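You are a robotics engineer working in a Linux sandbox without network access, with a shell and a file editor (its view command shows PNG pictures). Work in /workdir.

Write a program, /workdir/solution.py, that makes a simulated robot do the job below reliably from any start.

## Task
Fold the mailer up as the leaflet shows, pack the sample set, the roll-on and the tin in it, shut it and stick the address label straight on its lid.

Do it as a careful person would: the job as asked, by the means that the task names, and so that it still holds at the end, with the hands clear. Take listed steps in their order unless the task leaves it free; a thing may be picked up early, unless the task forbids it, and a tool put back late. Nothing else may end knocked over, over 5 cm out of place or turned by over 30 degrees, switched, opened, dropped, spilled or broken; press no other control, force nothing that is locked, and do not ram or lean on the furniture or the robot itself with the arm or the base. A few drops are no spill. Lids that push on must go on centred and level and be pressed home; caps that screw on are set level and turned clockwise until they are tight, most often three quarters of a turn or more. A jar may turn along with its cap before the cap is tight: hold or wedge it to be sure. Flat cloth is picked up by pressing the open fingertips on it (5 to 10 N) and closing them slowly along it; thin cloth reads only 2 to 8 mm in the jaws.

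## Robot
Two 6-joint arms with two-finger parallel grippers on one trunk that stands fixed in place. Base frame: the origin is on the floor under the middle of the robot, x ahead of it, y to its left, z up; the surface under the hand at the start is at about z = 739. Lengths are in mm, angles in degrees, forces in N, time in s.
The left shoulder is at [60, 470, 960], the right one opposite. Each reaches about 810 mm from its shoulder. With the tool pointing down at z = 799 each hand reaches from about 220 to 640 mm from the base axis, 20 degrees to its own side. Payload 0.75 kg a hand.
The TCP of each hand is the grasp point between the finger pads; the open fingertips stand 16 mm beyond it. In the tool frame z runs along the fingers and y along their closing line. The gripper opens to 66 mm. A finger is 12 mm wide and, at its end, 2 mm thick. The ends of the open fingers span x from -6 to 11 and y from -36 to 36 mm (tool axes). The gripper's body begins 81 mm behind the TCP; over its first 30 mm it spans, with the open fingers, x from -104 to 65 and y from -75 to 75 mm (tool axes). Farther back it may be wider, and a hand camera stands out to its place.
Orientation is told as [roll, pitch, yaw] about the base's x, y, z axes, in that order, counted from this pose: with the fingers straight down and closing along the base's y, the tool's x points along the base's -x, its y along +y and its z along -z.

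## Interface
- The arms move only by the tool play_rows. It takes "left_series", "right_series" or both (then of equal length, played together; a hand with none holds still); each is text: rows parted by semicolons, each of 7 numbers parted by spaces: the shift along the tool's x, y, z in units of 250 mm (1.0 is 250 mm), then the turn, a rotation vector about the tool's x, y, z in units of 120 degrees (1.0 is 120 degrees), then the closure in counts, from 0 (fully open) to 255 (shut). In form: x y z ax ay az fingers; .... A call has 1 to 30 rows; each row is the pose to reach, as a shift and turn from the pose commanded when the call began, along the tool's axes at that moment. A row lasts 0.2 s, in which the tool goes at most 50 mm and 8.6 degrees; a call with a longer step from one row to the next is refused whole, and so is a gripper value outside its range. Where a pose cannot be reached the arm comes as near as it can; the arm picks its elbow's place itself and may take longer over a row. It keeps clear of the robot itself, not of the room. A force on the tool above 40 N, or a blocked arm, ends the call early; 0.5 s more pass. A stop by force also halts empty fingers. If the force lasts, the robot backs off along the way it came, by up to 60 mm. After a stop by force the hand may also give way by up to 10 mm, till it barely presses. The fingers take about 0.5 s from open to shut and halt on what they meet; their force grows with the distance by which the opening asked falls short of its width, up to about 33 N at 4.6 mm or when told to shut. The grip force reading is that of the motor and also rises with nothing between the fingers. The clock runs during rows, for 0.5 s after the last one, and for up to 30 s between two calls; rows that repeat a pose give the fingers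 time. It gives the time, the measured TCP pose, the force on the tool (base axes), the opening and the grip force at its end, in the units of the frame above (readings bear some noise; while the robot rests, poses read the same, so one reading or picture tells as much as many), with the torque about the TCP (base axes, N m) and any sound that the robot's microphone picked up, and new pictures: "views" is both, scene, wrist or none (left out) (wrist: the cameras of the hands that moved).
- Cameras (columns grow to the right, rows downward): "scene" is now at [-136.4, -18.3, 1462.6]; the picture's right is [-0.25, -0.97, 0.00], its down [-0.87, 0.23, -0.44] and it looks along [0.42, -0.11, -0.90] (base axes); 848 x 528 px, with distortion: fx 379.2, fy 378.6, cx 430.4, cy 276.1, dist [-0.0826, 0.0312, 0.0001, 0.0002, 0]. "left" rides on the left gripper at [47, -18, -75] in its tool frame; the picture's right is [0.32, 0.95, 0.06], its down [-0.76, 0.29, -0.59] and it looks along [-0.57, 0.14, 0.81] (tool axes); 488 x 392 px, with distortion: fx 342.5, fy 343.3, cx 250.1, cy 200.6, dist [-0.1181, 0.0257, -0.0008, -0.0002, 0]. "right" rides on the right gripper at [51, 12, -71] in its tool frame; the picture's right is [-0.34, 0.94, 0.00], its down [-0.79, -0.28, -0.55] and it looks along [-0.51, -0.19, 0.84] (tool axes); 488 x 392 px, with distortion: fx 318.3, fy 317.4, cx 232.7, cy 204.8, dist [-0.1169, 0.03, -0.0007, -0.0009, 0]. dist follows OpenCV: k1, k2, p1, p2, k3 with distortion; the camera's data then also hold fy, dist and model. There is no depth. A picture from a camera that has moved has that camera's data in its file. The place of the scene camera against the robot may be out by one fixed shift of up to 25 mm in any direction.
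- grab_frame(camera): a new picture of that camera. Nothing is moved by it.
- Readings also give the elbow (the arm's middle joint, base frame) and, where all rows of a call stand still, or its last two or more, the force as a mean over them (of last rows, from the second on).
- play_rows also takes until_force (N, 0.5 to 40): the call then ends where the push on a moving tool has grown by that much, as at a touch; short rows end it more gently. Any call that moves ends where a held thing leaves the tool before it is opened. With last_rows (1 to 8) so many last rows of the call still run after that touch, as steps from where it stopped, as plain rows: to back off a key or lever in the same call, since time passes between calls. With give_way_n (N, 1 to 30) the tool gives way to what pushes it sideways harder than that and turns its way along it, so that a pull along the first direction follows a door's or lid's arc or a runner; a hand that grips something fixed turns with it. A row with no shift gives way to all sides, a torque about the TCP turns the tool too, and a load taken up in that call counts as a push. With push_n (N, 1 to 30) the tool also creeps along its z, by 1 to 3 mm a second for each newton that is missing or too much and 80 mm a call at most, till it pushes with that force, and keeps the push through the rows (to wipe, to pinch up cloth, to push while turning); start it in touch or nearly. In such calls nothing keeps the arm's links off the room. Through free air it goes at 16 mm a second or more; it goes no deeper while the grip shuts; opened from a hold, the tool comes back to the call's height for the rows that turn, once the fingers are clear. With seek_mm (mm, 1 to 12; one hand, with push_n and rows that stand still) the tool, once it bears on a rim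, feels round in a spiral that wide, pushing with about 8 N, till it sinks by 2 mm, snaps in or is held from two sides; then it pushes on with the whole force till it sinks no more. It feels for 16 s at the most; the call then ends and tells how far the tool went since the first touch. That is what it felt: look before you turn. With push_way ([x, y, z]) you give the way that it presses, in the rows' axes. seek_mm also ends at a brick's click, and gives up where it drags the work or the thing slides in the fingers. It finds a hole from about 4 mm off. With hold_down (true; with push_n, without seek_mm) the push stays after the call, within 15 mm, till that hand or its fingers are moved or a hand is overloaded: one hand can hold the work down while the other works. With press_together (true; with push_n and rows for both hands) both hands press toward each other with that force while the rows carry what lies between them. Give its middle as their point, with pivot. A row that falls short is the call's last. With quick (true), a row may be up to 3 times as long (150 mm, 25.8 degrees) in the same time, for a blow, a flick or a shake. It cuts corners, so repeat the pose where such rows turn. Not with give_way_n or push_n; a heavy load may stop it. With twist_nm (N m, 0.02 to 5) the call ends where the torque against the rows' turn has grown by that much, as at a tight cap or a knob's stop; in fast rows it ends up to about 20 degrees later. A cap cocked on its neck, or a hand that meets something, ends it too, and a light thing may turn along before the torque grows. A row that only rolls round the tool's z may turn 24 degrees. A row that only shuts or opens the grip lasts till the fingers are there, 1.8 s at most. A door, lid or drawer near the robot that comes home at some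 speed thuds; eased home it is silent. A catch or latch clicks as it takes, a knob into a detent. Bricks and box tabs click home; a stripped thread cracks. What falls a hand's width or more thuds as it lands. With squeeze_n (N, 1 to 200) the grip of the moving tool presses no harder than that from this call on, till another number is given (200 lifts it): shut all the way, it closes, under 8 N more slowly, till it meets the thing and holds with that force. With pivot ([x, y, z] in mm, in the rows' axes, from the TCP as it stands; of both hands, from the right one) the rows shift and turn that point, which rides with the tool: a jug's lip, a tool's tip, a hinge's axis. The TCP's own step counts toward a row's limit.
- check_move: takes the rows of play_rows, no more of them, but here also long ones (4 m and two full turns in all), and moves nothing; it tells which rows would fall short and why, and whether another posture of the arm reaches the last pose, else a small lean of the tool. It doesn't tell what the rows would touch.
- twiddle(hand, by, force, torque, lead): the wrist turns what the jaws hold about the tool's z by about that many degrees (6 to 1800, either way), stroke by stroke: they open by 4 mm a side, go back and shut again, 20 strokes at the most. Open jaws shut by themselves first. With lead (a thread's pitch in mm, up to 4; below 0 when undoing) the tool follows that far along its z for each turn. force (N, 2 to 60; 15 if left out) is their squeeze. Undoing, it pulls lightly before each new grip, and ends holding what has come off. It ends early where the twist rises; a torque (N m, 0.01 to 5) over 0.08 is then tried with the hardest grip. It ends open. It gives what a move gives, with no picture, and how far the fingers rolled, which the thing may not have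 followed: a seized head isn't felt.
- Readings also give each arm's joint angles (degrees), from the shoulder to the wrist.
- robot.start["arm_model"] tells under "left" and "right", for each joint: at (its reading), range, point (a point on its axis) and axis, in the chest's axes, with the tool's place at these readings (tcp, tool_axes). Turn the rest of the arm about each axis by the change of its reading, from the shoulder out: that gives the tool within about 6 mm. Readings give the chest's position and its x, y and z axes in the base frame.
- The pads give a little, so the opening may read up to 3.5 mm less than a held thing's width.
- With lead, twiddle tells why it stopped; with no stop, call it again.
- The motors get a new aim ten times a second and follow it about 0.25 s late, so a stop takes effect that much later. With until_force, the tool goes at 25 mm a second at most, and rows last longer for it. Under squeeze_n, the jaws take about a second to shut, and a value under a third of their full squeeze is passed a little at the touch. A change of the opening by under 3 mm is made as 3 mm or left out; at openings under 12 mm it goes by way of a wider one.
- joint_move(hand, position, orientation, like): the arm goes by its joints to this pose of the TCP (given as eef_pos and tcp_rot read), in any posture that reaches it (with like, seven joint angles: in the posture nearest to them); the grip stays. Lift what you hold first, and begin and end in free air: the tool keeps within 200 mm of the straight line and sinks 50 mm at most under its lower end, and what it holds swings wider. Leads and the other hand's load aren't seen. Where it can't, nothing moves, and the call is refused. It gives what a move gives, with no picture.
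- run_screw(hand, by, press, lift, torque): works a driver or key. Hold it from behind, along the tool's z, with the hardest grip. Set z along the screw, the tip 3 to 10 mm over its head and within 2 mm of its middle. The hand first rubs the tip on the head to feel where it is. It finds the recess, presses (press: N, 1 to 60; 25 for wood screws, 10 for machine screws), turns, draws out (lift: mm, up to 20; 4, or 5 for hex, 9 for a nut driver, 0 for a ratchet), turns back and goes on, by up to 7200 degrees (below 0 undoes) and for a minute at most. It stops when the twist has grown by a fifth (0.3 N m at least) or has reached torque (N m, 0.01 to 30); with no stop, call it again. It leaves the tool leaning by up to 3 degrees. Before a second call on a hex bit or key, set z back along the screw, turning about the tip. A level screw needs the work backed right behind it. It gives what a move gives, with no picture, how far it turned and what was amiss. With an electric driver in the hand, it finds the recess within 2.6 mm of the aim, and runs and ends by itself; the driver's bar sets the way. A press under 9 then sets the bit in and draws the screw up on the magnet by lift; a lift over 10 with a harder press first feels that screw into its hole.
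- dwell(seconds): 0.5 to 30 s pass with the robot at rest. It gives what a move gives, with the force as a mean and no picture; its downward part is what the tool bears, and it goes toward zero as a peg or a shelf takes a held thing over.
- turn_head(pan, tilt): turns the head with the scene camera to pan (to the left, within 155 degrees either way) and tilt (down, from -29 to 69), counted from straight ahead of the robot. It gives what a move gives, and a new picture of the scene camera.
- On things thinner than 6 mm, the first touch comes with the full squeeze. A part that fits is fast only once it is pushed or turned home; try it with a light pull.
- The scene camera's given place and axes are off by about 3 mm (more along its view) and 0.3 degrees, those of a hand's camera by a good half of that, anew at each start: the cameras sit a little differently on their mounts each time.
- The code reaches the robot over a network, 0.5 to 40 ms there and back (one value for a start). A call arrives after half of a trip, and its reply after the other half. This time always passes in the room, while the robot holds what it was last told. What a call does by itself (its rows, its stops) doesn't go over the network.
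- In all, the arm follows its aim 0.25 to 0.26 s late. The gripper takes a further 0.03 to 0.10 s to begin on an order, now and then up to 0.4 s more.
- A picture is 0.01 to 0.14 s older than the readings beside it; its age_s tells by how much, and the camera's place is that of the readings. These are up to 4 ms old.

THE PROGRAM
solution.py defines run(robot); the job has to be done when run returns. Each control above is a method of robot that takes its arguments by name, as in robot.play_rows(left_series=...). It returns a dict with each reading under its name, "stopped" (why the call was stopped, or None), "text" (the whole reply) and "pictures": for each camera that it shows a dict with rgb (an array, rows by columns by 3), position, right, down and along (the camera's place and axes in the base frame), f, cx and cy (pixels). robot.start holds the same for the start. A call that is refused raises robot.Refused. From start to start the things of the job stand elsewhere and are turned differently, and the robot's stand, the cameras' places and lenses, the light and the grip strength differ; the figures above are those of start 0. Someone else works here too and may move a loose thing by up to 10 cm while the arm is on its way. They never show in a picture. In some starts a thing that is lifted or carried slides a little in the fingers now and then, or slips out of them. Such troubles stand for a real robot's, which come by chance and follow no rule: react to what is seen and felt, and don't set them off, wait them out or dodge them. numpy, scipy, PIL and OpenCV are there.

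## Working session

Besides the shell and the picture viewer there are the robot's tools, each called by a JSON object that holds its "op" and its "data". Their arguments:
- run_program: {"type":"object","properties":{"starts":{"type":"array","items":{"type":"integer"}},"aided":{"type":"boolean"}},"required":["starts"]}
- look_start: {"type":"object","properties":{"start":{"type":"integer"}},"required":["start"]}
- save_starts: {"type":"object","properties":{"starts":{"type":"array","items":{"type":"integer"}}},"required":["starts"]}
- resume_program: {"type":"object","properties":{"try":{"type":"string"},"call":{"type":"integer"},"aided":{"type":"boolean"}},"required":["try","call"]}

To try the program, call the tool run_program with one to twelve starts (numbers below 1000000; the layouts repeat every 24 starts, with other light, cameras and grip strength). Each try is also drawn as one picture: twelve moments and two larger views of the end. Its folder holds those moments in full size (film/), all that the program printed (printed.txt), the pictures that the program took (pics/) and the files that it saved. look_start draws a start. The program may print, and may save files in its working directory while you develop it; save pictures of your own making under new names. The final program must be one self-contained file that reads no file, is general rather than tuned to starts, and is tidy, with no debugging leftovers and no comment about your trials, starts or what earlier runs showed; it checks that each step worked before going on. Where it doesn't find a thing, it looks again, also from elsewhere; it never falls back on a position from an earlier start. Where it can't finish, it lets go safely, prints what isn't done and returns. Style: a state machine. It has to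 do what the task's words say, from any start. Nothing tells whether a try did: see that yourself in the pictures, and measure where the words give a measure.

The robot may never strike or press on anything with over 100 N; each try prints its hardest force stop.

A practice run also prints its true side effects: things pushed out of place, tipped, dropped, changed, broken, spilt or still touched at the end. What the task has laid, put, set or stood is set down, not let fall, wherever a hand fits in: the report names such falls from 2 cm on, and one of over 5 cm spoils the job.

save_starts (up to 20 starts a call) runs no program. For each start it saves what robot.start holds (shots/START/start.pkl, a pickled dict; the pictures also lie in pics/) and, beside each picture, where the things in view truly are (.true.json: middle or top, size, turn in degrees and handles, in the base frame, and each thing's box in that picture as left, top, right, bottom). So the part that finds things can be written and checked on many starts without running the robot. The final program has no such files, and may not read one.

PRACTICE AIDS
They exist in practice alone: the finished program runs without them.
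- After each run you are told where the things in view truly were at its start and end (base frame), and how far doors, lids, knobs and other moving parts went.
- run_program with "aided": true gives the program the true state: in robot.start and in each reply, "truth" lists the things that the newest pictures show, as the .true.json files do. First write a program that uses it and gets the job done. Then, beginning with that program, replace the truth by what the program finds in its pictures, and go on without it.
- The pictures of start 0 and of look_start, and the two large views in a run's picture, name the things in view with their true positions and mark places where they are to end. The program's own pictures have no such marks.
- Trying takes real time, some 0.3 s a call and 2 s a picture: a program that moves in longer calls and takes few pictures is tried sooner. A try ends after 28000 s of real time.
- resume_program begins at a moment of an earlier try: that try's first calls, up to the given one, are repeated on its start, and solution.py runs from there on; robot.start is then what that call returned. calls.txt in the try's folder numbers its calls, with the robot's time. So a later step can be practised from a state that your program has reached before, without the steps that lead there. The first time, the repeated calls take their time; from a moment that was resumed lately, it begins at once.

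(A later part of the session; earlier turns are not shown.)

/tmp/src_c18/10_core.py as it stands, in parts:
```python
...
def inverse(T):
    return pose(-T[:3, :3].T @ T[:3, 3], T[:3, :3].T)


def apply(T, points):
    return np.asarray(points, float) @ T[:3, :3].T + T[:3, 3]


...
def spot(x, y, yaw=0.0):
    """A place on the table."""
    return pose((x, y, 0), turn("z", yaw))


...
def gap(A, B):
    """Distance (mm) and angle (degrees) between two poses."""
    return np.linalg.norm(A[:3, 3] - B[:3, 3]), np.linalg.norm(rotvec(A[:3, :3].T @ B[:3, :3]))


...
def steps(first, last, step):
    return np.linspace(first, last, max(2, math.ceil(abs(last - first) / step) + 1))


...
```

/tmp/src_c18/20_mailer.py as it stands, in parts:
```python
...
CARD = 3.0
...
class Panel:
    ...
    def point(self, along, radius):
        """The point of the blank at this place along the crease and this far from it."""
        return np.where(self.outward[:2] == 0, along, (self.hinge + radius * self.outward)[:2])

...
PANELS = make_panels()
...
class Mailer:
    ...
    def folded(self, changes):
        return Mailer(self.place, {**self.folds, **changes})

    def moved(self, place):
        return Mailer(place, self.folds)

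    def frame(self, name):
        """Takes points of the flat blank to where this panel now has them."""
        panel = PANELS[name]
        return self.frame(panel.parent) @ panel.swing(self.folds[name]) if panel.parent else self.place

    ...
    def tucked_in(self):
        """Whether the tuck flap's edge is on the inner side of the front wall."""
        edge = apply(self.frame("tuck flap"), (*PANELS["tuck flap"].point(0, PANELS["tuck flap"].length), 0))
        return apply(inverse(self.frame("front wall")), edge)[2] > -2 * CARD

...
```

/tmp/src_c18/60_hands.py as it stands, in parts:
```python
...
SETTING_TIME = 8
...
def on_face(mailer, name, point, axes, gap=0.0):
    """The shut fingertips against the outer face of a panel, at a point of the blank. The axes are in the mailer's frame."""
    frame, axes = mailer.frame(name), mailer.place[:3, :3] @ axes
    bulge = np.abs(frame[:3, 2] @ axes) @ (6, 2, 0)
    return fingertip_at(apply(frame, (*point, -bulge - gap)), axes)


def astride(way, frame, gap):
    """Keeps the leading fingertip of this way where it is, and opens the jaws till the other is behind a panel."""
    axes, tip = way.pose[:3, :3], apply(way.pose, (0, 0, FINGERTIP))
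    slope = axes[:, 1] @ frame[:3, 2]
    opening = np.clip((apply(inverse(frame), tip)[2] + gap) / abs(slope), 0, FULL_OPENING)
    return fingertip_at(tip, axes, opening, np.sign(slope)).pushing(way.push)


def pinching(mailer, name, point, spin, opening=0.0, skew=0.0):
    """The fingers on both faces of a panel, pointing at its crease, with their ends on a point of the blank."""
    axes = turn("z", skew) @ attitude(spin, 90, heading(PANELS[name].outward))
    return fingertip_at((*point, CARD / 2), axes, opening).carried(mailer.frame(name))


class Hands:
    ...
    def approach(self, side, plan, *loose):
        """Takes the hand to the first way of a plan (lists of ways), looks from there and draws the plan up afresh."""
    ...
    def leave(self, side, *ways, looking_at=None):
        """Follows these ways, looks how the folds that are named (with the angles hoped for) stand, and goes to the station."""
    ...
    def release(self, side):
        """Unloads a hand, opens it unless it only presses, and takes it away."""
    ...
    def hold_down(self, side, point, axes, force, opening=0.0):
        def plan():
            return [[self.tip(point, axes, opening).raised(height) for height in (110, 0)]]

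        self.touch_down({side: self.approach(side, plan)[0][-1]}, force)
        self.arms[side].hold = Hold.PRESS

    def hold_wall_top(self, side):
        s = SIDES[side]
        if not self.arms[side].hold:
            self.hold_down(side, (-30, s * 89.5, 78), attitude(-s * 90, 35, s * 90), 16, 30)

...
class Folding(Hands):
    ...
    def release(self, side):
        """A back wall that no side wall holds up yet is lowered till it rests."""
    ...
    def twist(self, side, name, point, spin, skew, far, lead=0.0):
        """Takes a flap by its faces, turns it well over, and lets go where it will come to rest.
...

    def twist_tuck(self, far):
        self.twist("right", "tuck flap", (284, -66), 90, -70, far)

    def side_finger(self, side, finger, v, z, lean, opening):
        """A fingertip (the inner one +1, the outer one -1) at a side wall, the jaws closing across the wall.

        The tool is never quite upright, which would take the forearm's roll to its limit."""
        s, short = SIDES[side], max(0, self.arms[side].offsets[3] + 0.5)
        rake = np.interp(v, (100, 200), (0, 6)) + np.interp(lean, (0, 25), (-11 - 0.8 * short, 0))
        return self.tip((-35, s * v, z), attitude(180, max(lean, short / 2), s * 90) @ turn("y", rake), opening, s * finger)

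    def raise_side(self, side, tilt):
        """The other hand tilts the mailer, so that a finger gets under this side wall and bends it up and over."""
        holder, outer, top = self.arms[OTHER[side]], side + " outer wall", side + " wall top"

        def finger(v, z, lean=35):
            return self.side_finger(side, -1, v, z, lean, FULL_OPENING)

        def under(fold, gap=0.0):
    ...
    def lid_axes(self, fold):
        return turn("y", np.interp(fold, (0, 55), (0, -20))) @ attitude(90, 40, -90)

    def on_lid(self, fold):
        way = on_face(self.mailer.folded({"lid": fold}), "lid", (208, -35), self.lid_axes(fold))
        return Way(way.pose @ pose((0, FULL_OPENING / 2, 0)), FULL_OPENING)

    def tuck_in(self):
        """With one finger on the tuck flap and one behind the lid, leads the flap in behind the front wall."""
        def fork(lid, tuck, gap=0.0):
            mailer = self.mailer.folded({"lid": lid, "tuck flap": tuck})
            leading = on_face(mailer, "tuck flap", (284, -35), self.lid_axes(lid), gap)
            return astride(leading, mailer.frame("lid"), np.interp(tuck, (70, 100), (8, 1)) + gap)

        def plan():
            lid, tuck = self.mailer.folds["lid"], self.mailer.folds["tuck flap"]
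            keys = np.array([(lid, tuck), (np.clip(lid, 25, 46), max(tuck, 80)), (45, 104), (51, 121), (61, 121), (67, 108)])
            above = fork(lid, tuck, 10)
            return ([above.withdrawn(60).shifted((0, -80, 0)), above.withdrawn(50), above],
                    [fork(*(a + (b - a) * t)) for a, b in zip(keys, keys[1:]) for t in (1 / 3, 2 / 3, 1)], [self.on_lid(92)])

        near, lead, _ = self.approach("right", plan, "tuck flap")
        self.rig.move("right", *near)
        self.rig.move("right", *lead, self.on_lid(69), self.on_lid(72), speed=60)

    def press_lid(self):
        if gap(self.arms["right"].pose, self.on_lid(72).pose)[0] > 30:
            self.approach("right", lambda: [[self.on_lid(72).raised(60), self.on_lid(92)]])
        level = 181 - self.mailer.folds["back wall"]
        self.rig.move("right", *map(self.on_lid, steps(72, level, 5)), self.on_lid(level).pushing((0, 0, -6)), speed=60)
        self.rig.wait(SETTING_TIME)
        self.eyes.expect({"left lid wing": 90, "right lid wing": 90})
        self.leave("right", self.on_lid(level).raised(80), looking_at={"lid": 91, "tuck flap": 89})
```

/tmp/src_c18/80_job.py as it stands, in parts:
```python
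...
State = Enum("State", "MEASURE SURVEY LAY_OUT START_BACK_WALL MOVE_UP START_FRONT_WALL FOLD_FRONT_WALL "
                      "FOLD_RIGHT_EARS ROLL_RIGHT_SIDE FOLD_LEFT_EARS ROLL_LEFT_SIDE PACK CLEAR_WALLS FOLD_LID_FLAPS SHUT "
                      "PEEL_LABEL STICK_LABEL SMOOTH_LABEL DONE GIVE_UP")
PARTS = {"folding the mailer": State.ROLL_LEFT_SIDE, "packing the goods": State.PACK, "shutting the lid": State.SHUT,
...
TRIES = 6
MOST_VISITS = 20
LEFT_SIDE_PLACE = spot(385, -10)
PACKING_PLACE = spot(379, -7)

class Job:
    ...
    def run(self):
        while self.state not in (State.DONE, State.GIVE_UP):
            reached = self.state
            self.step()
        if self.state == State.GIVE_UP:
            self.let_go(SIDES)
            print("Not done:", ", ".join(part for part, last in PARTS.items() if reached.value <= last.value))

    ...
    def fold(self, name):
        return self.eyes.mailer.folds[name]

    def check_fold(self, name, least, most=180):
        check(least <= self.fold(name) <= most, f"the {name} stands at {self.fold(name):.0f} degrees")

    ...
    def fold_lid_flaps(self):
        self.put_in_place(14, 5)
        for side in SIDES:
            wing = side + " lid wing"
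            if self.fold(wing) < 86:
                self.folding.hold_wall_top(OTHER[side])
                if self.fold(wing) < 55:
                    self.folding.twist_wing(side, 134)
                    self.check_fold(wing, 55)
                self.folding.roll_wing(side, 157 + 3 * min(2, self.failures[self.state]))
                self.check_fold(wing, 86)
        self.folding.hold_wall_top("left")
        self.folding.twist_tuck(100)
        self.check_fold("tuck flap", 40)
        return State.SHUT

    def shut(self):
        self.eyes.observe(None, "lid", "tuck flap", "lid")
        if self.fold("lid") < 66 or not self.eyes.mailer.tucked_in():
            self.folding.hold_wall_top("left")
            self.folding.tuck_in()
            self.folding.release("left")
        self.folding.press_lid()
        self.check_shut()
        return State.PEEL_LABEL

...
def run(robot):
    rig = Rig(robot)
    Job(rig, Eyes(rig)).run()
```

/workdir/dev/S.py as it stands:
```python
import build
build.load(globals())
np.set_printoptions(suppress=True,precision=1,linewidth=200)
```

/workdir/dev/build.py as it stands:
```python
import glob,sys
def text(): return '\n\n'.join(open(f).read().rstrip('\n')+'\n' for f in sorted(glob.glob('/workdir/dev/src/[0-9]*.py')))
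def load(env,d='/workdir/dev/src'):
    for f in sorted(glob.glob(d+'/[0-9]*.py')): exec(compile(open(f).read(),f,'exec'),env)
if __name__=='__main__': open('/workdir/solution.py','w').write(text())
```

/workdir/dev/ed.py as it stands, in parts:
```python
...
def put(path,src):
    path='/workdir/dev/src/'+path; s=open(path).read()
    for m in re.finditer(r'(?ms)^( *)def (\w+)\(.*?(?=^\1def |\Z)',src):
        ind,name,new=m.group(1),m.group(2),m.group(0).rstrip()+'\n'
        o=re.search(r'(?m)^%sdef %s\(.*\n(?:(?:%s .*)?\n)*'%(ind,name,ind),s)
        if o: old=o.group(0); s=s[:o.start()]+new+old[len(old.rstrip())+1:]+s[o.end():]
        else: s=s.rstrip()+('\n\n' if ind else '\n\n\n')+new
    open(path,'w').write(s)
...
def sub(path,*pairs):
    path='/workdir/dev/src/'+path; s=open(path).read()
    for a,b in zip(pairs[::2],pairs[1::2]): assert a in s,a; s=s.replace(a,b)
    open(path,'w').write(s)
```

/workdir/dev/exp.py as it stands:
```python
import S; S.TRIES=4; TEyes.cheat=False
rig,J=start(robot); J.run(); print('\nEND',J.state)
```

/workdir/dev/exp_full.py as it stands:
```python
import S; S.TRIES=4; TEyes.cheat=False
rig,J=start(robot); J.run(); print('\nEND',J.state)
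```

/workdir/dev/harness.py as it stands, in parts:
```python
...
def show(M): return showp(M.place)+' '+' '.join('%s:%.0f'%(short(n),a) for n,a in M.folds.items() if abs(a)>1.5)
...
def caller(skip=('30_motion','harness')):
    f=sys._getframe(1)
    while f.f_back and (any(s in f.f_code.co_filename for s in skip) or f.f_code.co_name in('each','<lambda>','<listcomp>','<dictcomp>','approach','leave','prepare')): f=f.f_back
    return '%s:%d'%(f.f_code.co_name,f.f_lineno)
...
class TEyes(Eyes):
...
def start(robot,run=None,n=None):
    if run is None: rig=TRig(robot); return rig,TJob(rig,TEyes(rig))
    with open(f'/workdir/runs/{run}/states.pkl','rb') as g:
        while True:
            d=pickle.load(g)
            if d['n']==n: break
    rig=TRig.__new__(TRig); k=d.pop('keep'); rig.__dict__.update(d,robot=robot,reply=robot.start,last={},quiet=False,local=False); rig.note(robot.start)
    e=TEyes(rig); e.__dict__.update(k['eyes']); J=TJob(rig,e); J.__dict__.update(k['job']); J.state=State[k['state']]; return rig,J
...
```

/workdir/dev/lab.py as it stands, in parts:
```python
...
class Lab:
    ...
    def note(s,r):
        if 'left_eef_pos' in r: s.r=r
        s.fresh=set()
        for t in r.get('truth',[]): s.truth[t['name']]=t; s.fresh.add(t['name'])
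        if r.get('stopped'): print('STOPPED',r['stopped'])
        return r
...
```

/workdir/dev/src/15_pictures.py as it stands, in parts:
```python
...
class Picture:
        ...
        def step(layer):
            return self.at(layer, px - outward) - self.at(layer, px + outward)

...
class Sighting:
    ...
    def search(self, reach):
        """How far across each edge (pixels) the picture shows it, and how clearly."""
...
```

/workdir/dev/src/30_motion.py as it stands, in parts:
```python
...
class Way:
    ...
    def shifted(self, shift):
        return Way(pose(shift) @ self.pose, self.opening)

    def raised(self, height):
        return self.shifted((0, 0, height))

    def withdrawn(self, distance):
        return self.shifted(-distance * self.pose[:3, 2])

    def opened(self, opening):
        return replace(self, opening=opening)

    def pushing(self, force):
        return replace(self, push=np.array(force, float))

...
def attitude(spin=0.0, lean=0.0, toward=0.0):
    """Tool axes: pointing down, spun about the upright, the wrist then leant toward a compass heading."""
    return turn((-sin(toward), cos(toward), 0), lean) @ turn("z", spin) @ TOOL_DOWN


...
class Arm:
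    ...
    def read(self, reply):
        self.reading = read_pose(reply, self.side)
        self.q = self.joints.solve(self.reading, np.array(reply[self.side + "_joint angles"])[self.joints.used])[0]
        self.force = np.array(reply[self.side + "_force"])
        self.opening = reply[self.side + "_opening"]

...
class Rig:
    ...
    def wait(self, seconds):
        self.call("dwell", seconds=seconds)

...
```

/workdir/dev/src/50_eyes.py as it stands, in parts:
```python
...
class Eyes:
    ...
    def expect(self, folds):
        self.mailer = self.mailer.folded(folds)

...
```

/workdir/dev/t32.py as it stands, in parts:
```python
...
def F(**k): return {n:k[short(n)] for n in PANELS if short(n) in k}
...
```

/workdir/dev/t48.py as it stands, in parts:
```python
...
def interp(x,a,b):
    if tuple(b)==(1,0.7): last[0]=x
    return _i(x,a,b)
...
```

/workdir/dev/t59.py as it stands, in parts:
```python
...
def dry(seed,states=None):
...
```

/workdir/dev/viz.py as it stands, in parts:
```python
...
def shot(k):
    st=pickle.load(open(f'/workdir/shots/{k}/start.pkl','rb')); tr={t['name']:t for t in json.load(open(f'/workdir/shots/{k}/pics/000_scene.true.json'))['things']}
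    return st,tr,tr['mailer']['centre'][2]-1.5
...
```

```bash
cd /workdir/dev; cat harness.py; cat ov; cat fin; cat show; ls /workdir/runs/089_start125/ ; cat /workdir/runs/089_start125/printed.txt
```

```text
# tracing and truth stand-ins (development only)
from S import *
import sys, pickle, time
def short(n): return ''.join(w[0] for w in n.split()) if ' ' in n else n
def showp(P): return '(%.0f %.0f y%.0f'%(*P[:2,3],round(heading(P[:3,0]))+0.)+(' t%.0f)'%np.degrees(np.arccos(P[2,2])) if P[2,2]<.9996 else ')')
def show(M): return showp(M.place)+' '+' '.join('%s:%.0f'%(short(n),a) for n,a in M.folds.items() if abs(a)>1.5)
def iv(v): return ','.join('%.0f'%x for x in np.round(v)+0.)
def caller(skip=('30_motion','harness')):
    f=sys._getframe(1)
    while f.f_back and (any(s in f.f_code.co_filename for s in skip) or f.f_code.co_name in('each','<lambda>','<listcomp>','<dictcomp>','approach','leave','prepare')): f=f.f_back
    return '%s:%d'%(f.f_code.co_name,f.f_lineno)
class TRig(Rig):
    def __init__(s,robot):
        s.n=0; s.truth={}; s.tz=None; s.last={}; s.quiet=False; s.local=type(robot).__name__=='Fake'; s.W=np.eye(4); super().__init__(robot); s.note(robot.start)
    def note(s,r):
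        for t in r.get('truth',[]): s.truth[t['name']]=dict(t,n=s.n)
        if s.tz is None and 'mailer' in s.truth: s.tz=s.truth['mailer']['centre'][2]-1.5
    def real(s):
        if s.local: return s.robot.mailer()
        m=s.truth['mailer']; M=Mailer(s.W@pose(vec(*m['centre'])-(0,0,s.tz+1.5),turn('z',m['yaw']+90)@turn('x',m['tilt'])))
        for n,t in s.truth.items():
            if 'now' in t and n[7:] in PANELS: M.folds[n[7:]]=t['now']
        return M
    keep=None; was={}
    def call(s,c,**a):
        if not s.local:
            with open('states.pkl','ab') as g: pickle.dump(dict(n=s.n,arms=s.arms,truth=s.truth,tz=s.tz,W=s.W,clicks=s.clicks,keep=s.keep() if s.keep else None),g)
        try: r=super().call(c,**a)
        except Refusal as e: print('\n   REFUSED',caller(),str(e)[:200],end=''); raise
        s.n+=1; s.note(r); s.t=r.get("time_s",getattr(s,"t",0))
        if s.quiet and not r.get('stopped') or c=='grab_frame' or c=='dwell' and a['seconds']<1 and not r.get('heard'): return r
        o='  %d %.0fs %s'%(s.n,r.get('time_s',0),caller()); M=s.real() if s.local or 'mailer' in s.truth else None
        if M is not None:
            now={'place':showp(M.place),**{short(n):'%s:%.0f'%(short(n),round(v)+0.) for n,v in M.folds.items()}}
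            for n in (*GOODS,'address label'):
                if n in s.truth: t=s.truth[n]; now[n]='%s(%s y%.0f t%.0f)'%(n[:4],iv(apply(s.W,t['centre'])-(0,0,s.tz)),t['yaw'],t['tilt'])
            o+=' '+' '.join(v for k,v in now.items() if s.last.get(k,k+':0')!=v); s.last=now
        if s.local: o+=' | '+' '.join('%s=%.0f'%kv for kv in s.robot.touch.items() if kv[1]>.05 and not abs(kv[1]-s.was.get(kv[0],0))<.35*kv[1]); s.was=dict(s.robot.touch); o=o+' '+r['text']; s.robot.touch={}
        else:
            ex={k:r[k] for k in r if not k.startswith(('left_','right_','chest','head','time','text','truth','pictures','stops','stopped')) and 'allow a turn' not in k}
            if ex: o+=' '+str(ex)
        if r.get('stopped'): o+=' (left tool)' if 'left the tool' in r['stopped'] else ' STOPPED '+r['stopped'][:90]
        if c=='joint_move': o+=' q '+iv(s.arms[a['hand']].q)
        print('\n'+o,end=''); return r
    split=0; after=None
    def move_both(s,paths,*a,**k):
        n=max(map(len,paths.values()))
        if s.split and n>s.split+1:
            for i in range(0,n,s.split):
                s.move_both({h:p[i:i+s.split] or p[-1:] for h,p in paths.items()},*a,**k)
                if s.after: s.after(list(paths)[0])
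            return
        try: super().move_both(paths,*a,**k)
        finally:
            if not s.quiet:
                for h in paths: arm=s.arms[h]; print(' [%s lag %s F %s o%.0f]'%(h[0].upper(),iv(arm.lag),iv(arm.force),arm.opening),end='')
def flatten(M): return M.moved(spot(*M.place[:2,3],heading(M.place[:3,0])))
class TEyes(Eyes):
    cheat=True
    def picture(s,camera):
        P=super().picture(camera); r=s.rig; d=dict(r.reply['pictures'][camera]); d['rgb']=cv2.imencode('.png',d['rgb'])[1]; P.id='k_%03d_%s.pkl'%(r.n,camera)
        pickle.dump(dict(pic=d,T=P.T,cam=camera,truth=dict(r.truth),W=r.W,tz=r.tz,by=caller(('30_motion','harness','50_eyes')),mailer=(s.mailer.place,s.mailer.folds),arms={h:dict(pose=a.pose,q=a.q,opening=a.opening,points=apply(a.footing,a.joints.forward(a.q+a.offsets)[1])) for h,a in r.arms.items()}),open(P.id,'wb'))
        s.ids=getattr(s,'ids',[])+[P.id]; return P
    def calibrate_arms(s):
        s.rig.quiet=True
        try: super().calibrate_arms()
        finally: s.rig.quiet=False
        s.gauge=True; s.observe()
    def sight_blank(s,side):
        r=super().sight_blank(side); print('\n# sights',side,len(r),end=''); return r
    def observe(s,side=None,*loose):
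        r=s.rig; prior=s.mailer; s.ids=[]; n0=r.n
        if getattr(s,'gauge',0) and 'mailer' in r.truth: r.W=np.eye(4); r.W=pose((*(prior.place-r.real().place)[:2,3],0)); s.gauge=False; print('\n# gauge',iv(r.W[:2,3]),end='')
        t=time.process_time()
        try: M=super().observe(side,*loose)
        finally:
            T=r.real() if 'mailer' in r.truth else None; fresh=[n for n in PANELS if r.truth.get('mailer '+n,{}).get('n',-1)>n0]; by=caller(('30_motion','harness','50_eyes'))
            with open('obs.pkl','ab') as g: pickle.dump(dict(n=r.n,by=by,ids=s.ids,prior=(prior.place,prior.folds),loose=loose,true=T and (T.place,T.folds),fresh=fresh),g)
        o='\n# %d %s'%(r.n,by)
        if T:
            d=inverse(T.place)@M.place; o+=' '+showp(T.place)+' '+' '.join('%s:%.0f'%(short(n),T.folds[n]) for n in PANELS if n in loose or n in fresh and abs(T.folds[n]-prior.folds[n])>4)
            o+=' ERR '+iv([*d[:2,3],heading(d[:3,0])])+' '+' '.join('%s%+.0f'%(short(n),M.folds[n]-T.folds[n]) for n in fresh if abs(M.folds[n]-T.folds[n])>5)
            if s.cheat: s.mailer=flatten(T).folded({n:prior.folds[n] for n in PANELS if n not in fresh})
        else: o+=' '+showp(M.place)+' '+' '.join('%s:%.0f'%(short(n),M.folds[n]) for n in PANELS if n in loose or abs(M.folds[n]-prior.folds[n])>4)
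        print(o,end=''); return s.mailer
    def tell(s,f,solid,what):
        r=s.rig; n=next((n for n,g in GOODS.items() if (g.rim,g.foot,g.round)==(solid.rim,solid.foot,solid.round)),'address label'); o='\n# %s %s '%(what,n)
        if f: o+=showp(f.place)
        if f and n in r.truth: t=r.truth[n]; o+=' ERR '+iv([*(f.place[:2,3]-apply(r.W,t['centre'])[:2]),0 if f.round else wrap(heading(f.place[:3,0])-t['yaw']-90*(n not in GOODS),180)])
        print(o,end=''); return f
    def search_near(s,solid,picture,reach): return s.tell(super().search_near(solid,picture,reach),solid,picture.id[2:-4])
    def seek(s,name,solid,*a): return s.tell(super().seek(name,solid,*a),solid,'seek')
class LocalEyes(Eyes):
    def picture(s,c): return type('P',(),dict(T=np.eye(4)))
    def observe(s,*a): s.mailer=flatten(s.rig.real()); return s.mailer
    def seek(s,name,solid,*a):
        b=s.rig.robot.d.body(name); return replace(solid,place=spot(*b.xpos[:2]*1000,heading(b.xmat.reshape(3,3)[:,0])))
    def search_near(s,solid,*a): return s.seek(next(n for n,g in GOODS.items() if g.rim==solid.rim),solid)
class TJob(Job):
    until=None
    def step(s):
        if s.state.name==s.until: s.state=State.DONE; return
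        s.rig.keep=lambda:dict(eyes={k:v for k,v in s.eyes.__dict__.items() if k!='rig'},state=s.state.name,job={k:v for k,v in s.__dict__.items() if k not in('rig','eyes','state','failures','visits','until') and not isinstance(v,Hands)})
        print('\n## %d %.0fs %s '%(s.rig.n,getattr(s.rig,"t",0),s.state.name),end=''); super().step()
    def let_go(s,*a): print('#! recover',end=''); super().let_go(*a)
def start(robot,run=None,n=None):
    if run is None: rig=TRig(robot); return rig,TJob(rig,TEyes(rig))
    with open(f'/workdir/runs/{run}/states.pkl','rb') as g:
        while True:
            d=pickle.load(g)
            if d['n']==n: break
    rig=TRig.__new__(TRig); k=d.pop('keep'); rig.__dict__.update(d,robot=robot,reply=robot.start,last={},quiet=False,local=False); rig.note(robot.start)
    e=TEyes(rig); e.__dict__.update(k['eyes']); J=TJob(rig,e); J.__dict__.update(k['job']); J.state=State[k['state']]; return rig,J
def local(k=0,items=None,**kw):
    import sim,viz
    st,tr,tz=viz.shot(k); L=spot(*tr['address label']['centre'][:2],tr['address label']['yaw']+90); FD=L@spot(43,0)
    its=[(n,(items or {}).get(n[:1],(*tr[n]['centre'][:2],tr[n]['yaw'])),tr[n]['size']) for n in GOODS]
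    f=sim.Fake(**{'place':(*tr['mailer']['centre'][:2],tr['mailer']['yaw']+90),'feeder':(*FD[:2,3],heading(FD[:3,0])),'items':its,**kw}); rig=TRig(f)
    for a in rig.arms.values(): a.aim=Way(a.pose,66)
    e=LocalEyes(rig); e.observe(); e.label=replace(LABEL,place=L); e.table_edge,e.leaflet=pickle.load(open('lines.pkl','rb'))[k]
    e.goods={n:e.seek(n,replace(g,size=vec(*tr[n]['size'][:2]))) for n,g in GOODS.items()}
    return f,rig,TJob(rig,e)
def qrange(f):
    for h in SIDES: q=np.array(f.qlog[h]); print('\n',h,q.min(0).round(),q.max(0).round(),'min|j5|',abs(q[:,4]).min().round(),end='')
def qs(arm,ways,seed=(0,50,0),every=1):
    import copy
    a=copy.copy(arm); a.joints=copy.copy(arm.joints); a.joints.range=arm.joints.range.copy(); a.joints.range[[3,5]]=(-999,999); q=vec(45,35,85,*seed); o=[]
    for i,w in enumerate(ways):
        q,m=a.angles_for(w.pose,q)
        if i%every==0 or i==len(ways)-1: o.append(iv(q)+('!%.0f'%m if m>1 else ''))
    print(arm.side,'  '.join(o))
_c=Arm.commands
def commands(s,ways):
    q=s.q; Q=[]
    for w in ways: q=s.angles_for(w.pose,q)[0]; Q.append(q)
    Q=np.array([s.q]+Q); lo,hi=s.joints.range.T; room=np.minimum(Q-lo,hi-Q).min(0); jump=abs(np.diff(Q,axis=0)).max()
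    if room.min()<4 or jump>35: print('\n#! %s %s room j%d %.0f jump %.0f'%(s.side,caller(),room.argmin()+1,room.min(),jump),end='')
    return _c(s,ways)
Arm.commands=commands
#!/usr/bin/env python3
import sys,re,glob
for f in sorted(glob.glob('/workdir/runs/%s*/out.txt'%sys.argv[1]),key=lambda r:int(r.split('start')[1].split('/')[0])):
    t=open(f,errors='ignore').read(); n=0; o=[]
    for m in re.finditer(r'(?m)^(?:  |## )(\d+) |([A-Z_]{4,}: .*|letting go.*|[A-Za-z]*Error.*|^END.*)',t):
        if m[1]: n=m[1]
        else: o.append('%s %s'%(n,m[2].replace('the move was stopped: ','')[:130]))
    print(f.split('/')[3],'; '.join(o))
#!/usr/bin/env python3
# final true state of runs
import sys,glob; sys.path.insert(0,'/workdir/dev')
from harness import *
for run in sorted(glob.glob('/workdir/runs/%s*'%sys.argv[1]),key=lambda r:int(r.split('start')[1])):
    with open(run+'/states.pkl','rb') as g:
        try:
            while True: d=pickle.load(g)
        except EOFError: pass
    r=TRig.__new__(TRig); r.__dict__.update(d,local=False); M=r.real(); o=[]
    for n in (*GOODS,'address label'):
        t=r.truth[n]; o.append('%s(%s y%.0f t%.0f)'%(n[0],iv(apply(inverse(M.place),apply(r.W,t['centre'])-(0,0,r.tz))),wrap(t['yaw']-heading(M.place[:3,0])+90*(n not in GOODS),180),t['tilt']))
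    txt=open(run+'/out.txt',errors='ignore').read()
    print(run[14:],showp(M.place),*('%s:%.0f'%(short(n),a) for n,a in M.folds.items() if abs(a-90)>3 and n!='floor'),*o,'thuds',txt.count('thud'),'stops',txt.count('STOPPED'))
#!/bin/bash
awk -v a=$2 -v b=$3 '{n=($1=="#"||$1=="##")?$2:$1; if(n+0>0)m=n+0; if(m>=a&&m<=b)print}' /workdir/runs/$1/out.txt | cut -c1-${4:-190}
calls.txt
film
film.png
pics
printed.txt
solution.py
SHUT: the lid stands at 56 degrees
SHUT: the lid stands at 53 degrees
SHUT: the lid stands at 54 degrees
SHUT: the lid stands at 54 degrees
SHUT: the lid stands at 54 degrees
SHUT: the lid stands at 53 degrees
Not done: shutting the lid, sticking the label on
```

```bash
cd /workdir/dev; for r in ../runs/088_start{101,102,235,291} ../runs/079_start{84,94}; do echo $r; awk '/twist_tuck|SHUT/{p=1} /PEEL_LABEL/{p=0} p' $r/out.txt | cut -c1-150 | grep -v "release\|lag.*lag" | head -12; done
```

```text
../runs/088_start101
## 617 1033s SHUT 
# 618 shut:245 (382 -19 y-1) lid:2 tf:59 lwt:94 liw:86 rwt:93 ERR 1,0,1 lwt-8 liw+8 rwt-7
  619 1037s tuck_in:491  q 9,-7,125,-136,-62,78
  620 1038s tuck_in:491  [R lag -1,-1,0 F -5,-3,-2 o44]
# 623 tuck_in:491 (382 -19 y-1) tf:59 lwt:94 liw:86 ERR 0,0,1 lwt-8 liw+8
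  624 1042s tuck_in:492  [R lag 0,-1,2 F -6,-4,0 o44]
  625 1048s tuck_in:493 (381 -20 y-1) lid:62 tf:106 llw:94 samp(383,-72,10 y0 t0) roll(384,-15,10 y179 t0) tin(384,36,12 y65 t0) [R lag 5,0,5 F 3,2,4 
  629 1054s press_lid:499 (380 -21 y-2) lid:91 tf:88 samp(382,-73,10 y0 t0) tin(383,35,12 y64 t0) [R lag 0,-1,-1 F 1,0,7 o66]
  630 1062s press_lid:500 
  631 1064s press_lid:502 (379 -22 y-2) samp(381,-74,10 y0 t0) roll(382,-17,10 y178 t0) tin(382,34,12 y64 t0) [R lag -6,3,4 F 0,0,-2 o66]
# 634 press_lid:502 (379 -22 y-2) lid:91 tf:88 lwt:94 rwt:93 riw:86 ERR 0,0,0 lwt-8 rwt-7 riw+8
  635 1069s press_lid:502 llw:92 [R lag -1,0,3 F 0,0,-2 o66]
../runs/088_start102
## 591 1003s SHUT 
# 592 shut:245 (380 -16 y1) lid:1 tf:56 lwt:93 liw:86 rwt:94 ERR 1,-1,0 tf-13 lwt-7 liw+8 rwt-8
  593 1006s tuck_in:491  q 6,-4,124,-128,-62,72
  594 1008s tuck_in:491  [R lag 2,-1,1 F -6,-3,-2 o35]
# 597 tuck_in:491 (380 -16 y1) tf:56 lwt:93 liw:86 ERR 1,-1,0 lwt-7 liw+8
  598 1012s tuck_in:492  [R lag 0,1,1 F -7,-4,-1 o44]
  599 1018s tuck_in:493 (377 -17 y0) lid:66 tf:105 samp(379,-67,10 y0 t0) roll(379,-15,10 y2 t0) tin(381,35,10 y51 t0) [R lag 4,-3,3 F 2,1,3 o66]
  603 1024s press_lid:499 (376 -18 y-1) lid:91 tf:88 samp(377,-68,10 y0 t0) roll(378,-16,10 y2 t0) tin(380,35,10 y50 t0) [R lag 0,-1,1 F 2,2,7 o66]
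  604 1032s press_lid:500 roll(377,-16,10 y2 t0)
  605 1034s press_lid:502 (375 -20 y-1) samp(376,-70,10 y0 t0) roll(376,-17,10 y2 t0) tin(379,33,10 y50 t0) [R lag 0,-1,2 F 0,1,-2 o66]
# 608 press_lid:502 (375 -20 y-1) lid:91 tf:88 lwt:93 rwt:94 riw:86 ERR 0,0,0 tf+30 lwt-7 rwt-8 riw+8
  609 1038s press_lid:502  [R lag 1,0,2 F 1,1,-2 o66]
../runs/088_start235
## 613 1050s SHUT 
# 614 shut:245 (377 -17 y1) lid:1 tf:58 lwt:94 liw:86 rwt:93 ERR 0,0,0 tf-16 lwt-8 liw+8 rwt-7
  615 1054s tuck_in:491  q 9,-6,128,-135,-63,75
  616 1056s tuck_in:491  [R lag 1,-2,0 F -5,-4,-2 o34]
# 619 tuck_in:491 (377 -17 y1) tf:58 lwt:94 liw:86 ERR 0,0,0 lwt-8 liw+8
  620 1060s tuck_in:492  [R lag -1,0,2 F -5,-6,0 o45]
  621 1065s tuck_in:493 lid:63 tf:106 llw:94 samp(378,-22,10 y2 t0) roll(379,-75,10 y1 t0) [R lag 7,-1,3 F 3,1,5 o66]
  625 1071s press_lid:499 (375 -18 y1) lid:91 tf:88 samp(377,-22,10 y1 t0) roll(377,-76,10 y1 t0) tin(376,36,12 y10 t0) [R lag 1,-1,-1 F 3,2,6 o66]
  626 1080s press_lid:500 
  627 1081s press_lid:502 (374 -20 y0) samp(376,-24,10 y1 t0) roll(376,-78,10 y1 t0) tin(375,35,12 y10 t0) [R lag 0,2,3 F 0,0,-3 o66]
# 630 press_lid:502 (374 -20 y0) lid:91 tf:88 rwt:93 riw:86 ERR -1,1,0 rwt-7 riw+8
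  631 1086s press_lid:502 llw:92 [R lag 1,0,0 F -1,0,-3 o66]
../runs/088_start291
## 611 1035s SHUT 
# 612 shut:245 (385 -19 y0) lid:2 tf:58 lwt:93 liw:86 rwt:93 ERR 1,0,0 tf-14 lwt-7 liw+8 rwt-7
  613 1038s tuck_in:491  q 9,-4,124,-137,-60,76
  614 1040s tuck_in:491  [R lag -1,1,-1 F -5,-3,-1 o37]
# 617 tuck_in:491 (385 -19 y0) tf:58 lwt:93 liw:86 ERR 0,0,0 lwt-7 liw+8
  618 1044s tuck_in:492  [R lag 0,2,1 F -5,-5,-1 o44]
  619 1050s tuck_in:493 (383 -20 y-2) lid:63 tf:106 samp(387,34,10 y-2 t0) roll(384,-19,10 y-2 t0) tin(383,-72,10 y171 t0) [R lag 7,-1,6 F 3,2,5 o64]
  623 1055s press_lid:499 (380 -23 y-3) lid:91 tf:88 samp(385,32,10 y-3 t0) roll(381,-21,10 y-3 t0) tin(380,-74,10 y170 t0) [R lag 1,-2,0 F 2,2,5 o64]
  624 1064s press_lid:500 
  625 1066s press_lid:502 (378 -24 y-3) samp(384,31,10 y-3 t0) roll(380,-22,10 y-3 t0) tin(378,-75,10 y170 t0) [R lag -2,0,5 F 0,-1,-3 o64]
# 628 press_lid:502 (378 -24 y-3) lid:91 tf:88 rwt:93 riw:86 ERR 1,0,0 rwt-7 riw+8
  629 1070s press_lid:502  [R lag 1,-2,1 F 2,1,-1 o64]
../runs/079_start84
## 684 1085s SHUT 
# 685 shut:245 (382 -6 y0) lid:1 tf:58 lwt:94 liw:86 rwt:94 ERR 0,-2,0 lwt-8 liw+8 rwt-8
  686 1089s tuck_in:485  q 9,-5,125,-129,-63,74
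  687 1090s tuck_in:485  [R lag -2,-1,0 F -5,-3,-1 o44]
# 690 tuck_in:485 (382 -6 y0) tf:58 lwt:94 liw:86 ERR 0,-2,0 lwt-8 liw+8
  691 1094s tuck_in:486  [R lag 1,0,1 F -5,-4,-1 o44]
  692 1100s tuck_in:487 lid:65 tf:105 samp(381,-56,12 y0 t0) roll(382,-3,12 y0 t0) [R lag 6,-1,2 F 1,0,3 o66]
  696 1106s press_lid:493 (381 -7 y0) lid:91 tf:88 samp(380,-56,12 y0 t0) roll(381,-4,12 y0 t0) tin(382,46,12 y-179 t0) [R lag 0,-2,-1 F 3,2,7 o66]
  697 1115s press_lid:494 
  698 1116s press_lid:496 (381 -9 y0) samp(379,-58,12 y0 t0) roll(381,-5,12 y0 t0) tin(382,45,12 y-179 t0) [R lag -1,0,6 F -1,0,-2 o66]
# 701 press_lid:496 (381 -9 y0) lid:91 tf:88 rwt:94 riw:86 ERR 0,-1,0 rwt-8 riw+8
  702 1121s press_lid:496  [R lag -2,-1,0 F 4,2,-1 o66]
../runs/079_start94
## 608 998s SHUT 
# 609 shut:245 (381 -17 y2) lid:2 tf:58 lwt:93 liw:86 rwt:94 ERR 0,0,0 tf-15 lwt-7 liw+8 rwt-8
  610 1001s tuck_in:485  q 10,-4,124,-138,-63,74
  611 1003s tuck_in:485  [R lag 0,2,2 F -5,-2,-1 o34]
# 614 tuck_in:485 (381 -17 y2) tf:58 lwt:93 liw:86 ERR 0,0,0 lwt-7 liw+8
  615 1007s tuck_in:486  [R lag 1,2,0 F -6,-4,0 o45]
  616 1012s tuck_in:487 (380 -18 y2) lid:62 tf:106 samp(385,-63,12 y2 t0) roll(384,-12,10 y-178 t0) tin(381,35,12 y115 t0) [R lag 8,0,4 F 3,1,5 o66]
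  620 1018s press_lid:493 (377 -18 y1) lid:91 tf:88 samp(382,-64,12 y2 t0) roll(382,-13,10 y-179 t0) tin(380,35,12 y114 t0) [R lag 0,-1,-1 F 2,3,8 o66
  621 1027s press_lid:494 
  622 1028s press_lid:496 (376 -20 y1) samp(381,-65,12 y2 t0) roll(381,-14,10 y-179 t0) tin(379,34,12 y114 t0) [R lag 0,4,4 F 0,1,-3 o66]
# 625 press_lid:496 (376 -20 y1) lid:91 tf:88 lwt:93 rwt:94 riw:86 ERR 1,0,0 tf+32 lwt-7 rwt-8 riw+8
  626 1033s press_lid:496 llw:93 [R lag -1,-1,1 F 1,0,-3 o66]
```

```bash
cd /workdir/dev; cat t59.py; cat ed.py; cat S.py; ls t7*.py t8*.py 2>/dev/null
```

```text
# kinematic dry run of the whole folding with random calibrations; prints small rooms
from t32 import *
from collections import defaultdict
CAL=pickle.load(open('cal_all.pkl','rb')); X={h:np.array([np.r_[o[h][0],o[h][1][:3,3]] for _,o in CAL]) for h in SIDES}
class Dry(Rig):
    def call(s,*a,**k): pass
    def lim(s,a,q):
        lo,hi=a.joints.range.T; m=np.r_[q-lo,hi-q]; i=m.argmin(); return m[i],'j%d%s'%(i%6+1,'-+'[i//6])
    def note(s,key,v,txt=''):
        if v<s.low.get(key,(99,))[0]: s.low[key]=(v,txt)
    def swing(s,side,ways):
        a=s.arms[side]; by=side[0]+':'+caller(('30_motion','t59','harness')); P=list(a.postures(ways))
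        s.note('P '+by,max([r for _,r in P],default=-1))
        a.q=a.posture_for(ways); a.aim=Way(ways[0].pose,a.aim.opening); a.command=a.holding
    def move_both(s,paths,speed=160,**k):
        for side,ws in in_rows(paths,{h:s.arms[h].aim for h in paths},max(speed,150),12).items():
            a=s.arms[side]; by=side[0]+':'+caller(('30_motion','t59','harness'))
            for w in ws:
                q,m=a.angles_for(w.pose,a.q); v,j=s.lim(a,q); s.note('M '+by,v-m*(m>.1),j); check(m<2,'no reach %s %s'%(by,j)); a.q=q
            a.aim=ws[-1]; a.opening=max(ws[-1].opening,2)
        if 'squeeze_n' in k: s.clicks+=1
def dry(seed,states=None):
    r=np.random.default_rng(seed); k=seed%24; J=setup(k); rig=J.rig; rig.__class__=Dry; rig.low={}; e=J.eyes; tz=viz.shot(k)[2]
    for h,a in rig.arms.items():
        v=X[h].mean(0)+X[h].std(0)*r.normal(size=9)*1.15; a.offsets=v[:6]; a.footing=pose((*v[6:8],-tz+r.normal()*4)); a.aim=Way(a.pose,66)
    off=lambda d,t:spot(*np.clip(r.normal(size=2)*d/2,-.7*d,.7*d),np.clip(r.normal()*t/2,-t,t)*.99)
    def slide(p): e.mailer=e.mailer.moved(p@off(14,5))
    J.slide=slide; slide(J.places()[0]); e.goods={}; e.packed={'tin':GOODS['tin']}; e.find_label=lambda:e.clear_view('right'); e.note_packed=lambda:0
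    sh=J.folding.slide_held
    def slide_held(s,g): sh(s,g); e.mailer=e.mailer.moved(g@off(8,3))
    J.folding.slide_held=slide_held
    def observe(side=None,*loose):
        if caller(('t59',)).startswith(('lift_b','lift_f','crank','fold_front_w')): e.expect({n:e.mailer.folds[n]+np.clip(r.normal()*2,-3,3) for n in loose})
        return e.mailer
    e.observe=observe
    J.state=State.START_BACK_WALL; T=''
    try:
        while J.state.name not in (states or 'PEEL_LABEL',): J.state=getattr(J,J.state.name.lower())()
    except Trouble as t: T='TROUBLE %s %s %s'%(J.state.name,t,showp(e.mailer.place))+''.join(' %s %s'%(h[0],a.offsets.round(1)) for h,a in rig.arms.items() if h in str(t) or h[0]+':' in str(t))
    return T,rig.low,J
if __name__=='__main__':
    R=defaultdict(list)
    for seed in eval(sys.argv[1]):
        T,low,_=dry(seed,*sys.argv[2:])
        if T: print(seed,T,flush=True)
        for k,v in low.items(): R[k].append(v)
    for k,v in R.items():
        v=sorted(v); x=[a for a,_ in v]
        if x[0]<5: print(k,len(x),'min %.1f %s p10 %.1f med %.1f'%(x[0],v[0][1],np.percentile(x,10),np.median(x)))
# helper: replace a def (function or method) in a source file by name, or append to the last class
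import re,textwrap
def put(path,src):
    path='/workdir/dev/src/'+path; s=open(path).read()
    for m in re.finditer(r'(?ms)^( *)def (\w+)\(.*?(?=^\1def |\Z)',src):
        ind,name,new=m.group(1),m.group(2),m.group(0).rstrip()+'\n'
        o=re.search(r'(?m)^%sdef %s\(.*\n(?:(?:%s .*)?\n)*'%(ind,name,ind),s)
        if o: old=o.group(0); s=s[:o.start()]+new+old[len(old.rstrip())+1:]+s[o.end():]
        else: s=s.rstrip()+('\n\n' if ind else '\n\n\n')+new
    open(path,'w').write(s)
def drop(path,*names):
    path='/workdir/dev/src/'+path; s=open(path).read()
    for n in names:
        s,k=re.subn(r'(?m)^( *)def %s\(.*\n(?:(?:\1 .*)?\n)*'%n,'',s); assert k==1,n
    open(path,'w').write(s)
def sub(path,*pairs):
    path='/workdir/dev/src/'+path; s=open(path).read()
    for a,b in zip(pairs[::2],pairs[1::2]): assert a in s,a; s=s.replace(a,b)
    open(path,'w').write(s)
import build
build.load(globals())
np.set_printoptions(suppress=True,precision=1,linewidth=200)
t7.py
t70.py
t71.py
t72.py
t73.py
t74.py
t75.py
t76.py
t8.py
```

```bash
cd /workdir/dev; cat > e_.py <<'EOF'
from ed import *
sub('60_hands.py','''self.hold_down(side, (-30, s * 89.5, 78), attitude(-s * 90, 35, s * 90), 16, 30)''','''self.hold_down(side, (-28, s * 89.5, 78), attitude(-s * 90, 35, s * 90), 21, 42)''',
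'''    def twist_tuck(self, far):
        self.twist("right", "tuck flap", (284, -66), 90, -70, far)
''','''    def twist_tuck(self, far):
        self.twist("right", "tuck flap", (284, -66), 90, -70, far)

    def raise_lid(self):
        """Takes a half-shut lid by its tuck flap and bends it back upright."""
        def grip(fold, opening=0.0):
            return pinching(self.mailer.folded({"lid": fold}), "tuck flap", (284, -66), 90, opening, -70)

        def plan():
            rest = self.mailer.folds["lid"]
            return [grip(rest, 32).withdrawn(75), grip(rest, 32)], list(map(grip, steps(rest, 0, 5)))

        near, up = self.approach("right", plan, "lid", "tuck flap")
        self.rig.move("right", *near, up[0], *up, speed=80)
        self.rig.wait(SETTING_TIME)
        free = grip(8, 32)
        self.leave("right", grip(8), free, free.withdrawn(80), looking_at={"lid": 12, "tuck flap": self.mailer.folds["tuck flap"]})
''')
put('60_hands.py','''    def tuck_in(self):
        """With one finger on the tuck flap and one behind the lid, leads the flap in behind the front wall.

        The flap is bent right over while its edge is still high above the wall."""
        def fork(lid, tuck, radius=42.0, gap=0.0):
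            mailer = self.mailer.folded({"lid": lid, "tuck flap": tuck})
            leading = on_face(mailer, "tuck flap", PANELS["tuck flap"].point(-35, radius), self.lid_axes(lid), gap)
            return astride(leading, mailer.frame("lid"), np.interp(tuck, (70, 100), (8, 1)) + gap)

        def plan():
            lid, tuck = self.mailer.folds["lid"], self.mailer.folds["tuck flap"]
            keys = np.array([(lid, tuck, 42), (np.clip(lid + 10, 25, 38), max(tuck, 80), 42), (40, 104, 42), (45, 121, 42),
                             (60, 121, 42), (67, 114, 36), (73, 104, 26)])
            above = fork(lid, tuck, gap=10)
            return ([above.withdrawn(60).shifted((0, -80, 0)), above.withdrawn(50), above],
                    [fork(*(a + (b - a) * t)) for a, b in zip(keys, keys[1:]) for t in (1 / 3, 2 / 3, 1)], [self.on_lid(92)])

        near, lead, _ = self.approach("right", plan, "tuck flap")
        self.rig.move("right", *near)
        self.rig.move("right", *lead, self.on_lid(74), self.on_lid(76), speed=60)

    def press_lid(self):
        if gap(self.arms["right"].pose, self.on_lid(76).pose)[0] > 30:
            self.approach("right", lambda: [[self.on_lid(76).raised(70), self.on_lid(92)]])
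        level = 181 - self.mailer.folds["back wall"]
        self.rig.move("right", *map(self.on_lid, steps(76, level, 5)), self.on_lid(level).pushing((0, 0, -6)), speed=60)
        self.rig.wait(SETTING_TIME)
        self.eyes.expect({"left lid wing": 90, "right lid wing": 90})
        self.leave("right", self.on_lid(level).raised(80), looking_at={"lid": 91, "tuck flap": 89})
''')
EOF
cp -r src src_089; python3 e_.py
cat > t80.py <<'EOF'
from t59 import *
T,low,J=dry(3,'SHUT'); F=J.folding; M=F.mailer; print(T,show(M)); mv=J.rig.move
def move(side,*ways,**k):
    if caller(('t80',)).startswith('tuck_in'):
        for w in ways:
            P=inverse(M.place)@w.pose; print(iv(apply(P,(0,-w.opening/2,16))),'|',iv(apply(P,(0,w.opening/2,16))),'o%.0f'%w.opening)
    mv(side,*ways,**k)
J.rig.move=move; F.tuck_in()
EOF
python3 t80.py
```

```text
 (385 -10 y0) fw:86 bw:90 tf:52 low:90 lwt:86 liw:94 lfe:90 lbe:90 llw:91 row:90 rwt:86 riw:94 rfe:90 rbe:90 rlw:91
78,-154,271 | 35,-154,271 o43
78,-154,271 | 35,-154,271 o43
78,-67,263 | 35,-67,263 o43
78,-35,225 | 35,-35,225 o43
49,-35,208 | 5,-35,206 o44
32,-35,195 | -16,-35,190 o48
17,-35,179 | -32,-35,171 o49
11,-35,166 | -38,-35,157 o50
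6,-35,154 | -42,-35,143 o50
4,-35,142 | -44,-35,130 o49
5,-35,137 | -42,-35,124 o49
6,-35,132 | -40,-35,119 o48
8,-35,127 | -37,-35,114 o47
5,-35,120 | -40,-35,105 o48
4,-35,114 | -43,-35,97 o50
6,-35,106 | -44,-35,88 o53
4,-35,104 | -47,-35,86 o54
2,-35,102 | -49,-35,83 o54
1,-35,100 | -51,-35,81 o55
-3,-35,99 | -53,-35,81 o53
-7,-35,98 | -55,-35,81 o51
-12,-35,97 | -57,-35,80 o48
-15,-35,100 | -77,-35,77 o66
-16,-35,97 | -78,-35,74 o66
```

```bash
cd /workdir/dev; cat > e_.py <<'EOF'
from ed import *
sub('60_hands.py','(67, 114, 36), (73, 104, 26)','(67, 114, 34), (73, 104, 22)',
'''        self.leave("right", grip(8), free, free.withdrawn(80), looking_at={"lid": 12, "tuck flap": self.mailer.folds["tuck flap"]})''',
'''        self.leave("right", grip(8), free, free.withdrawn(80), looking_at={"lid": 12, "left lid wing": 90, "right lid wing": 90})''')
sub('20_mailer.py','''        """Whether the tuck flap's edge is on the inner side of the front wall."""''','''        """Whether the tuck flap's edge is down behind the front wall."""''',
'''        return apply(inverse(self.frame("front wall")), edge)[2] > -2 * CARD''','''        return self.folds["lid"] > 58 and apply(inverse(self.frame("front wall")), edge)[2] > -2 * CARD''')
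sub('80_job.py','''FOLD_LID_FLAPS SHUT "
                      "PEEL_LABEL''','''FOLD_LID_FLAPS "
                      "RAISE_LID SHUT PEEL_LABEL''',
'''        self.folding.hold_wall_top("left")
        self.folding.twist_tuck(100)
        self.check_fold("tuck flap", 40)
        return State.SHUT
''','''        if self.fold("tuck flap") < 40:
            self.folding.hold_wall_top("left")
            self.folding.twist_tuck(100)
            self.check_fold("tuck flap", 40)
        return State.SHUT

    def raise_lid(self):
        """Opens the lid again after one of its flaps has missed the way in."""
        self.folding.hold_wall_top("left")
        self.folding.raise_lid()
        self.check_fold("lid", -OPEN_LID, OPEN_LID)
        return State.FOLD_LID_FLAPS
''','''        if self.fold("lid") < 66 or not self.eyes.mailer.tucked_in():
''','''        if not self.eyes.mailer.tucked_in():
            if self.fold("lid") > OPEN_LID:
                return State.RAISE_LID
''','''MOST_VISITS = 20
''','''MOST_VISITS = 20
OPEN_LID = 33
''')
EOF
python3 e_.py; cp exp.py exp_full.py
cat > t80.py <<'EOF'
from t59 import *
R=defaultdict(list)
for seed in range(24):
    T,low,J=dry(seed,'SHUT'); F=J.folding; e=J.eyes; J.rig.low={}; r=np.random.default_rng(seed)
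    try:
        J.shut(); e.mailer=e.mailer.moved(e.mailer.place@spot(r.uniform(-5,12),0,r.uniform(-4,8))).folded({'lid':r.uniform(40,62),'tuck flap':r.uniform(50,70)})
        J.state=State.SHUT
        while J.state.name!='PEEL_LABEL': J.state=getattr(J,J.state.name.lower())()
    except Trouble as t: print(seed,J.state,t,show(e.mailer)[:45])
    for k,v in J.rig.low.items(): R[k].append(v)
for k,v in R.items():
    v=sorted(v); x=[a for a,_ in v]
    if x[0]<5: print(k,len(x),'min %.1f %s p10 %.1f med %.1f'%(x[0],v[0][1],np.percentile(x,10),np.median(x)))
EOF
time python3 t80.py
```

```text
real	2m52.394s
user	2m50.945s
sys	0m0.287s
```

```bash
cd /workdir/dev; cat > exp.py <<'EOF'
import S,viz,re,textwrap; S.TRIES=4; TEyes.cheat=False
rig,J=start(robot)
k=int(np.argmin([np.linalg.norm(np.subtract(viz.shot(i)[1]['mailer']['centre'][:2],rig.truth['mailer']['centre'][:2]))+abs(viz.shot(i)[1]['mailer']['yaw']-rig.truth['mailer']['yaw'])*3 for i in range(24)])); print('layout',k)
src=open('/workdir/dev/src_089/60_hands.py').read()
def old(n):
    env={}; exec(textwrap.dedent(re.search(r'(?m)^    def %s\(.*\n(?:(?:     .*)?\n)*'%n,src)[0]),S.__dict__,env); return env[n]
F=J.folding; is125=abs(robot.start['left_eef_pos'][0]-X125)<.15 if 'X125' in globals() else k==5
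if is125:
    for n in ('hold_wall_top','tuck_in','press_lid'): setattr(F,n,old(n).__get__(F))
J.until='SHUT'; J.run(); J.until=None
if J.state==State.DONE:
    J.state=State.SHUT
    def split(f):
        def g():
            rig.split=2
            try: f()
            finally: rig.split=0
        return g
    F.tuck_in=split(F.tuck_in)
    if is125:
        J.step()
        for n in ('hold_wall_top','tuck_in','press_lid'): delattr(F,n)
        F.tuck_in=split(F.tuck_in)
    elif k%2:
        print('\n## forced')
        F.approach('right',lambda:[[F.on_lid(0).shifted((15,-60,90)),F.on_lid(0).shifted((15,0,0)),F.on_lid(60)]]); F.release('left')
        rig.move('right',F.on_lid(-8).shifted((55,0,70)).opened(0),*[on_face(F.mailer.folded({'lid':a}),'lid',(208,-35),F.lid_axes(a)) for a in steps(-14,76,6)],speed=80)
        F.press_lid()
    J.run()
print('\nEND',J.state)
EOF
head -c 600 ../runs/089_start125/calls.txt; ls ../shots | tr '\n' ' ' | cut -c1-300
```

```text
1 1.8 s joint_move
2 3.6 s joint_move
3 4.8 s turn_head
4 4.9 s grab_frame
5 7.2 s play_rows
6 8.2 s dwell
7 8.2 s grab_frame
8 10.4 s play_rows
9 11.4 s dwell
10 11.4 s grab_frame
11 14.1 s play_rows
12 15.1 s dwell
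13 15.1 s grab_frame
14 17.7 s play_rows
15 18.7 s dwell
16 18.7 s grab_frame
17 21.7 s play_rows
18 22.7 s dwell
19 22.7 s grab_frame
20 25.0 s play_rows
21 26.0 s dwell
22 26.0 s grab_frame
23 27.9 s play_rows
24 28.9 s dwell
25 28.9 s grab_frame
26 35.7 s play_rows
27 36.7 s dwell
28 36.7 s grab_frame
29 39.0 s play_rows
30 43.3 s joint_move
31 44.9 s play_rows
32 45.9 s dwell
0 1 10 101 102 11 12 13 14 15 16 17 18 19 2 20 200 201 202 203 204 205 206 207 208 209 21 210 211 212 213 214 215 216 217 218 219 22 220 221 222 223 224 225 226 227 228 229 23 230 231 232 233 234 235 236 237 238 239 24 240 241 242 243 244 245 246 247 248 249 25 250 251 252 253 254 255 256 257 258 25
```

{"op": "save_starts", "data": {"starts": [125]}}

```text
shots/125: start.pkl, pics/000_scene.true.json, pics/000_right.true.json, pics/000_left.true.json
```

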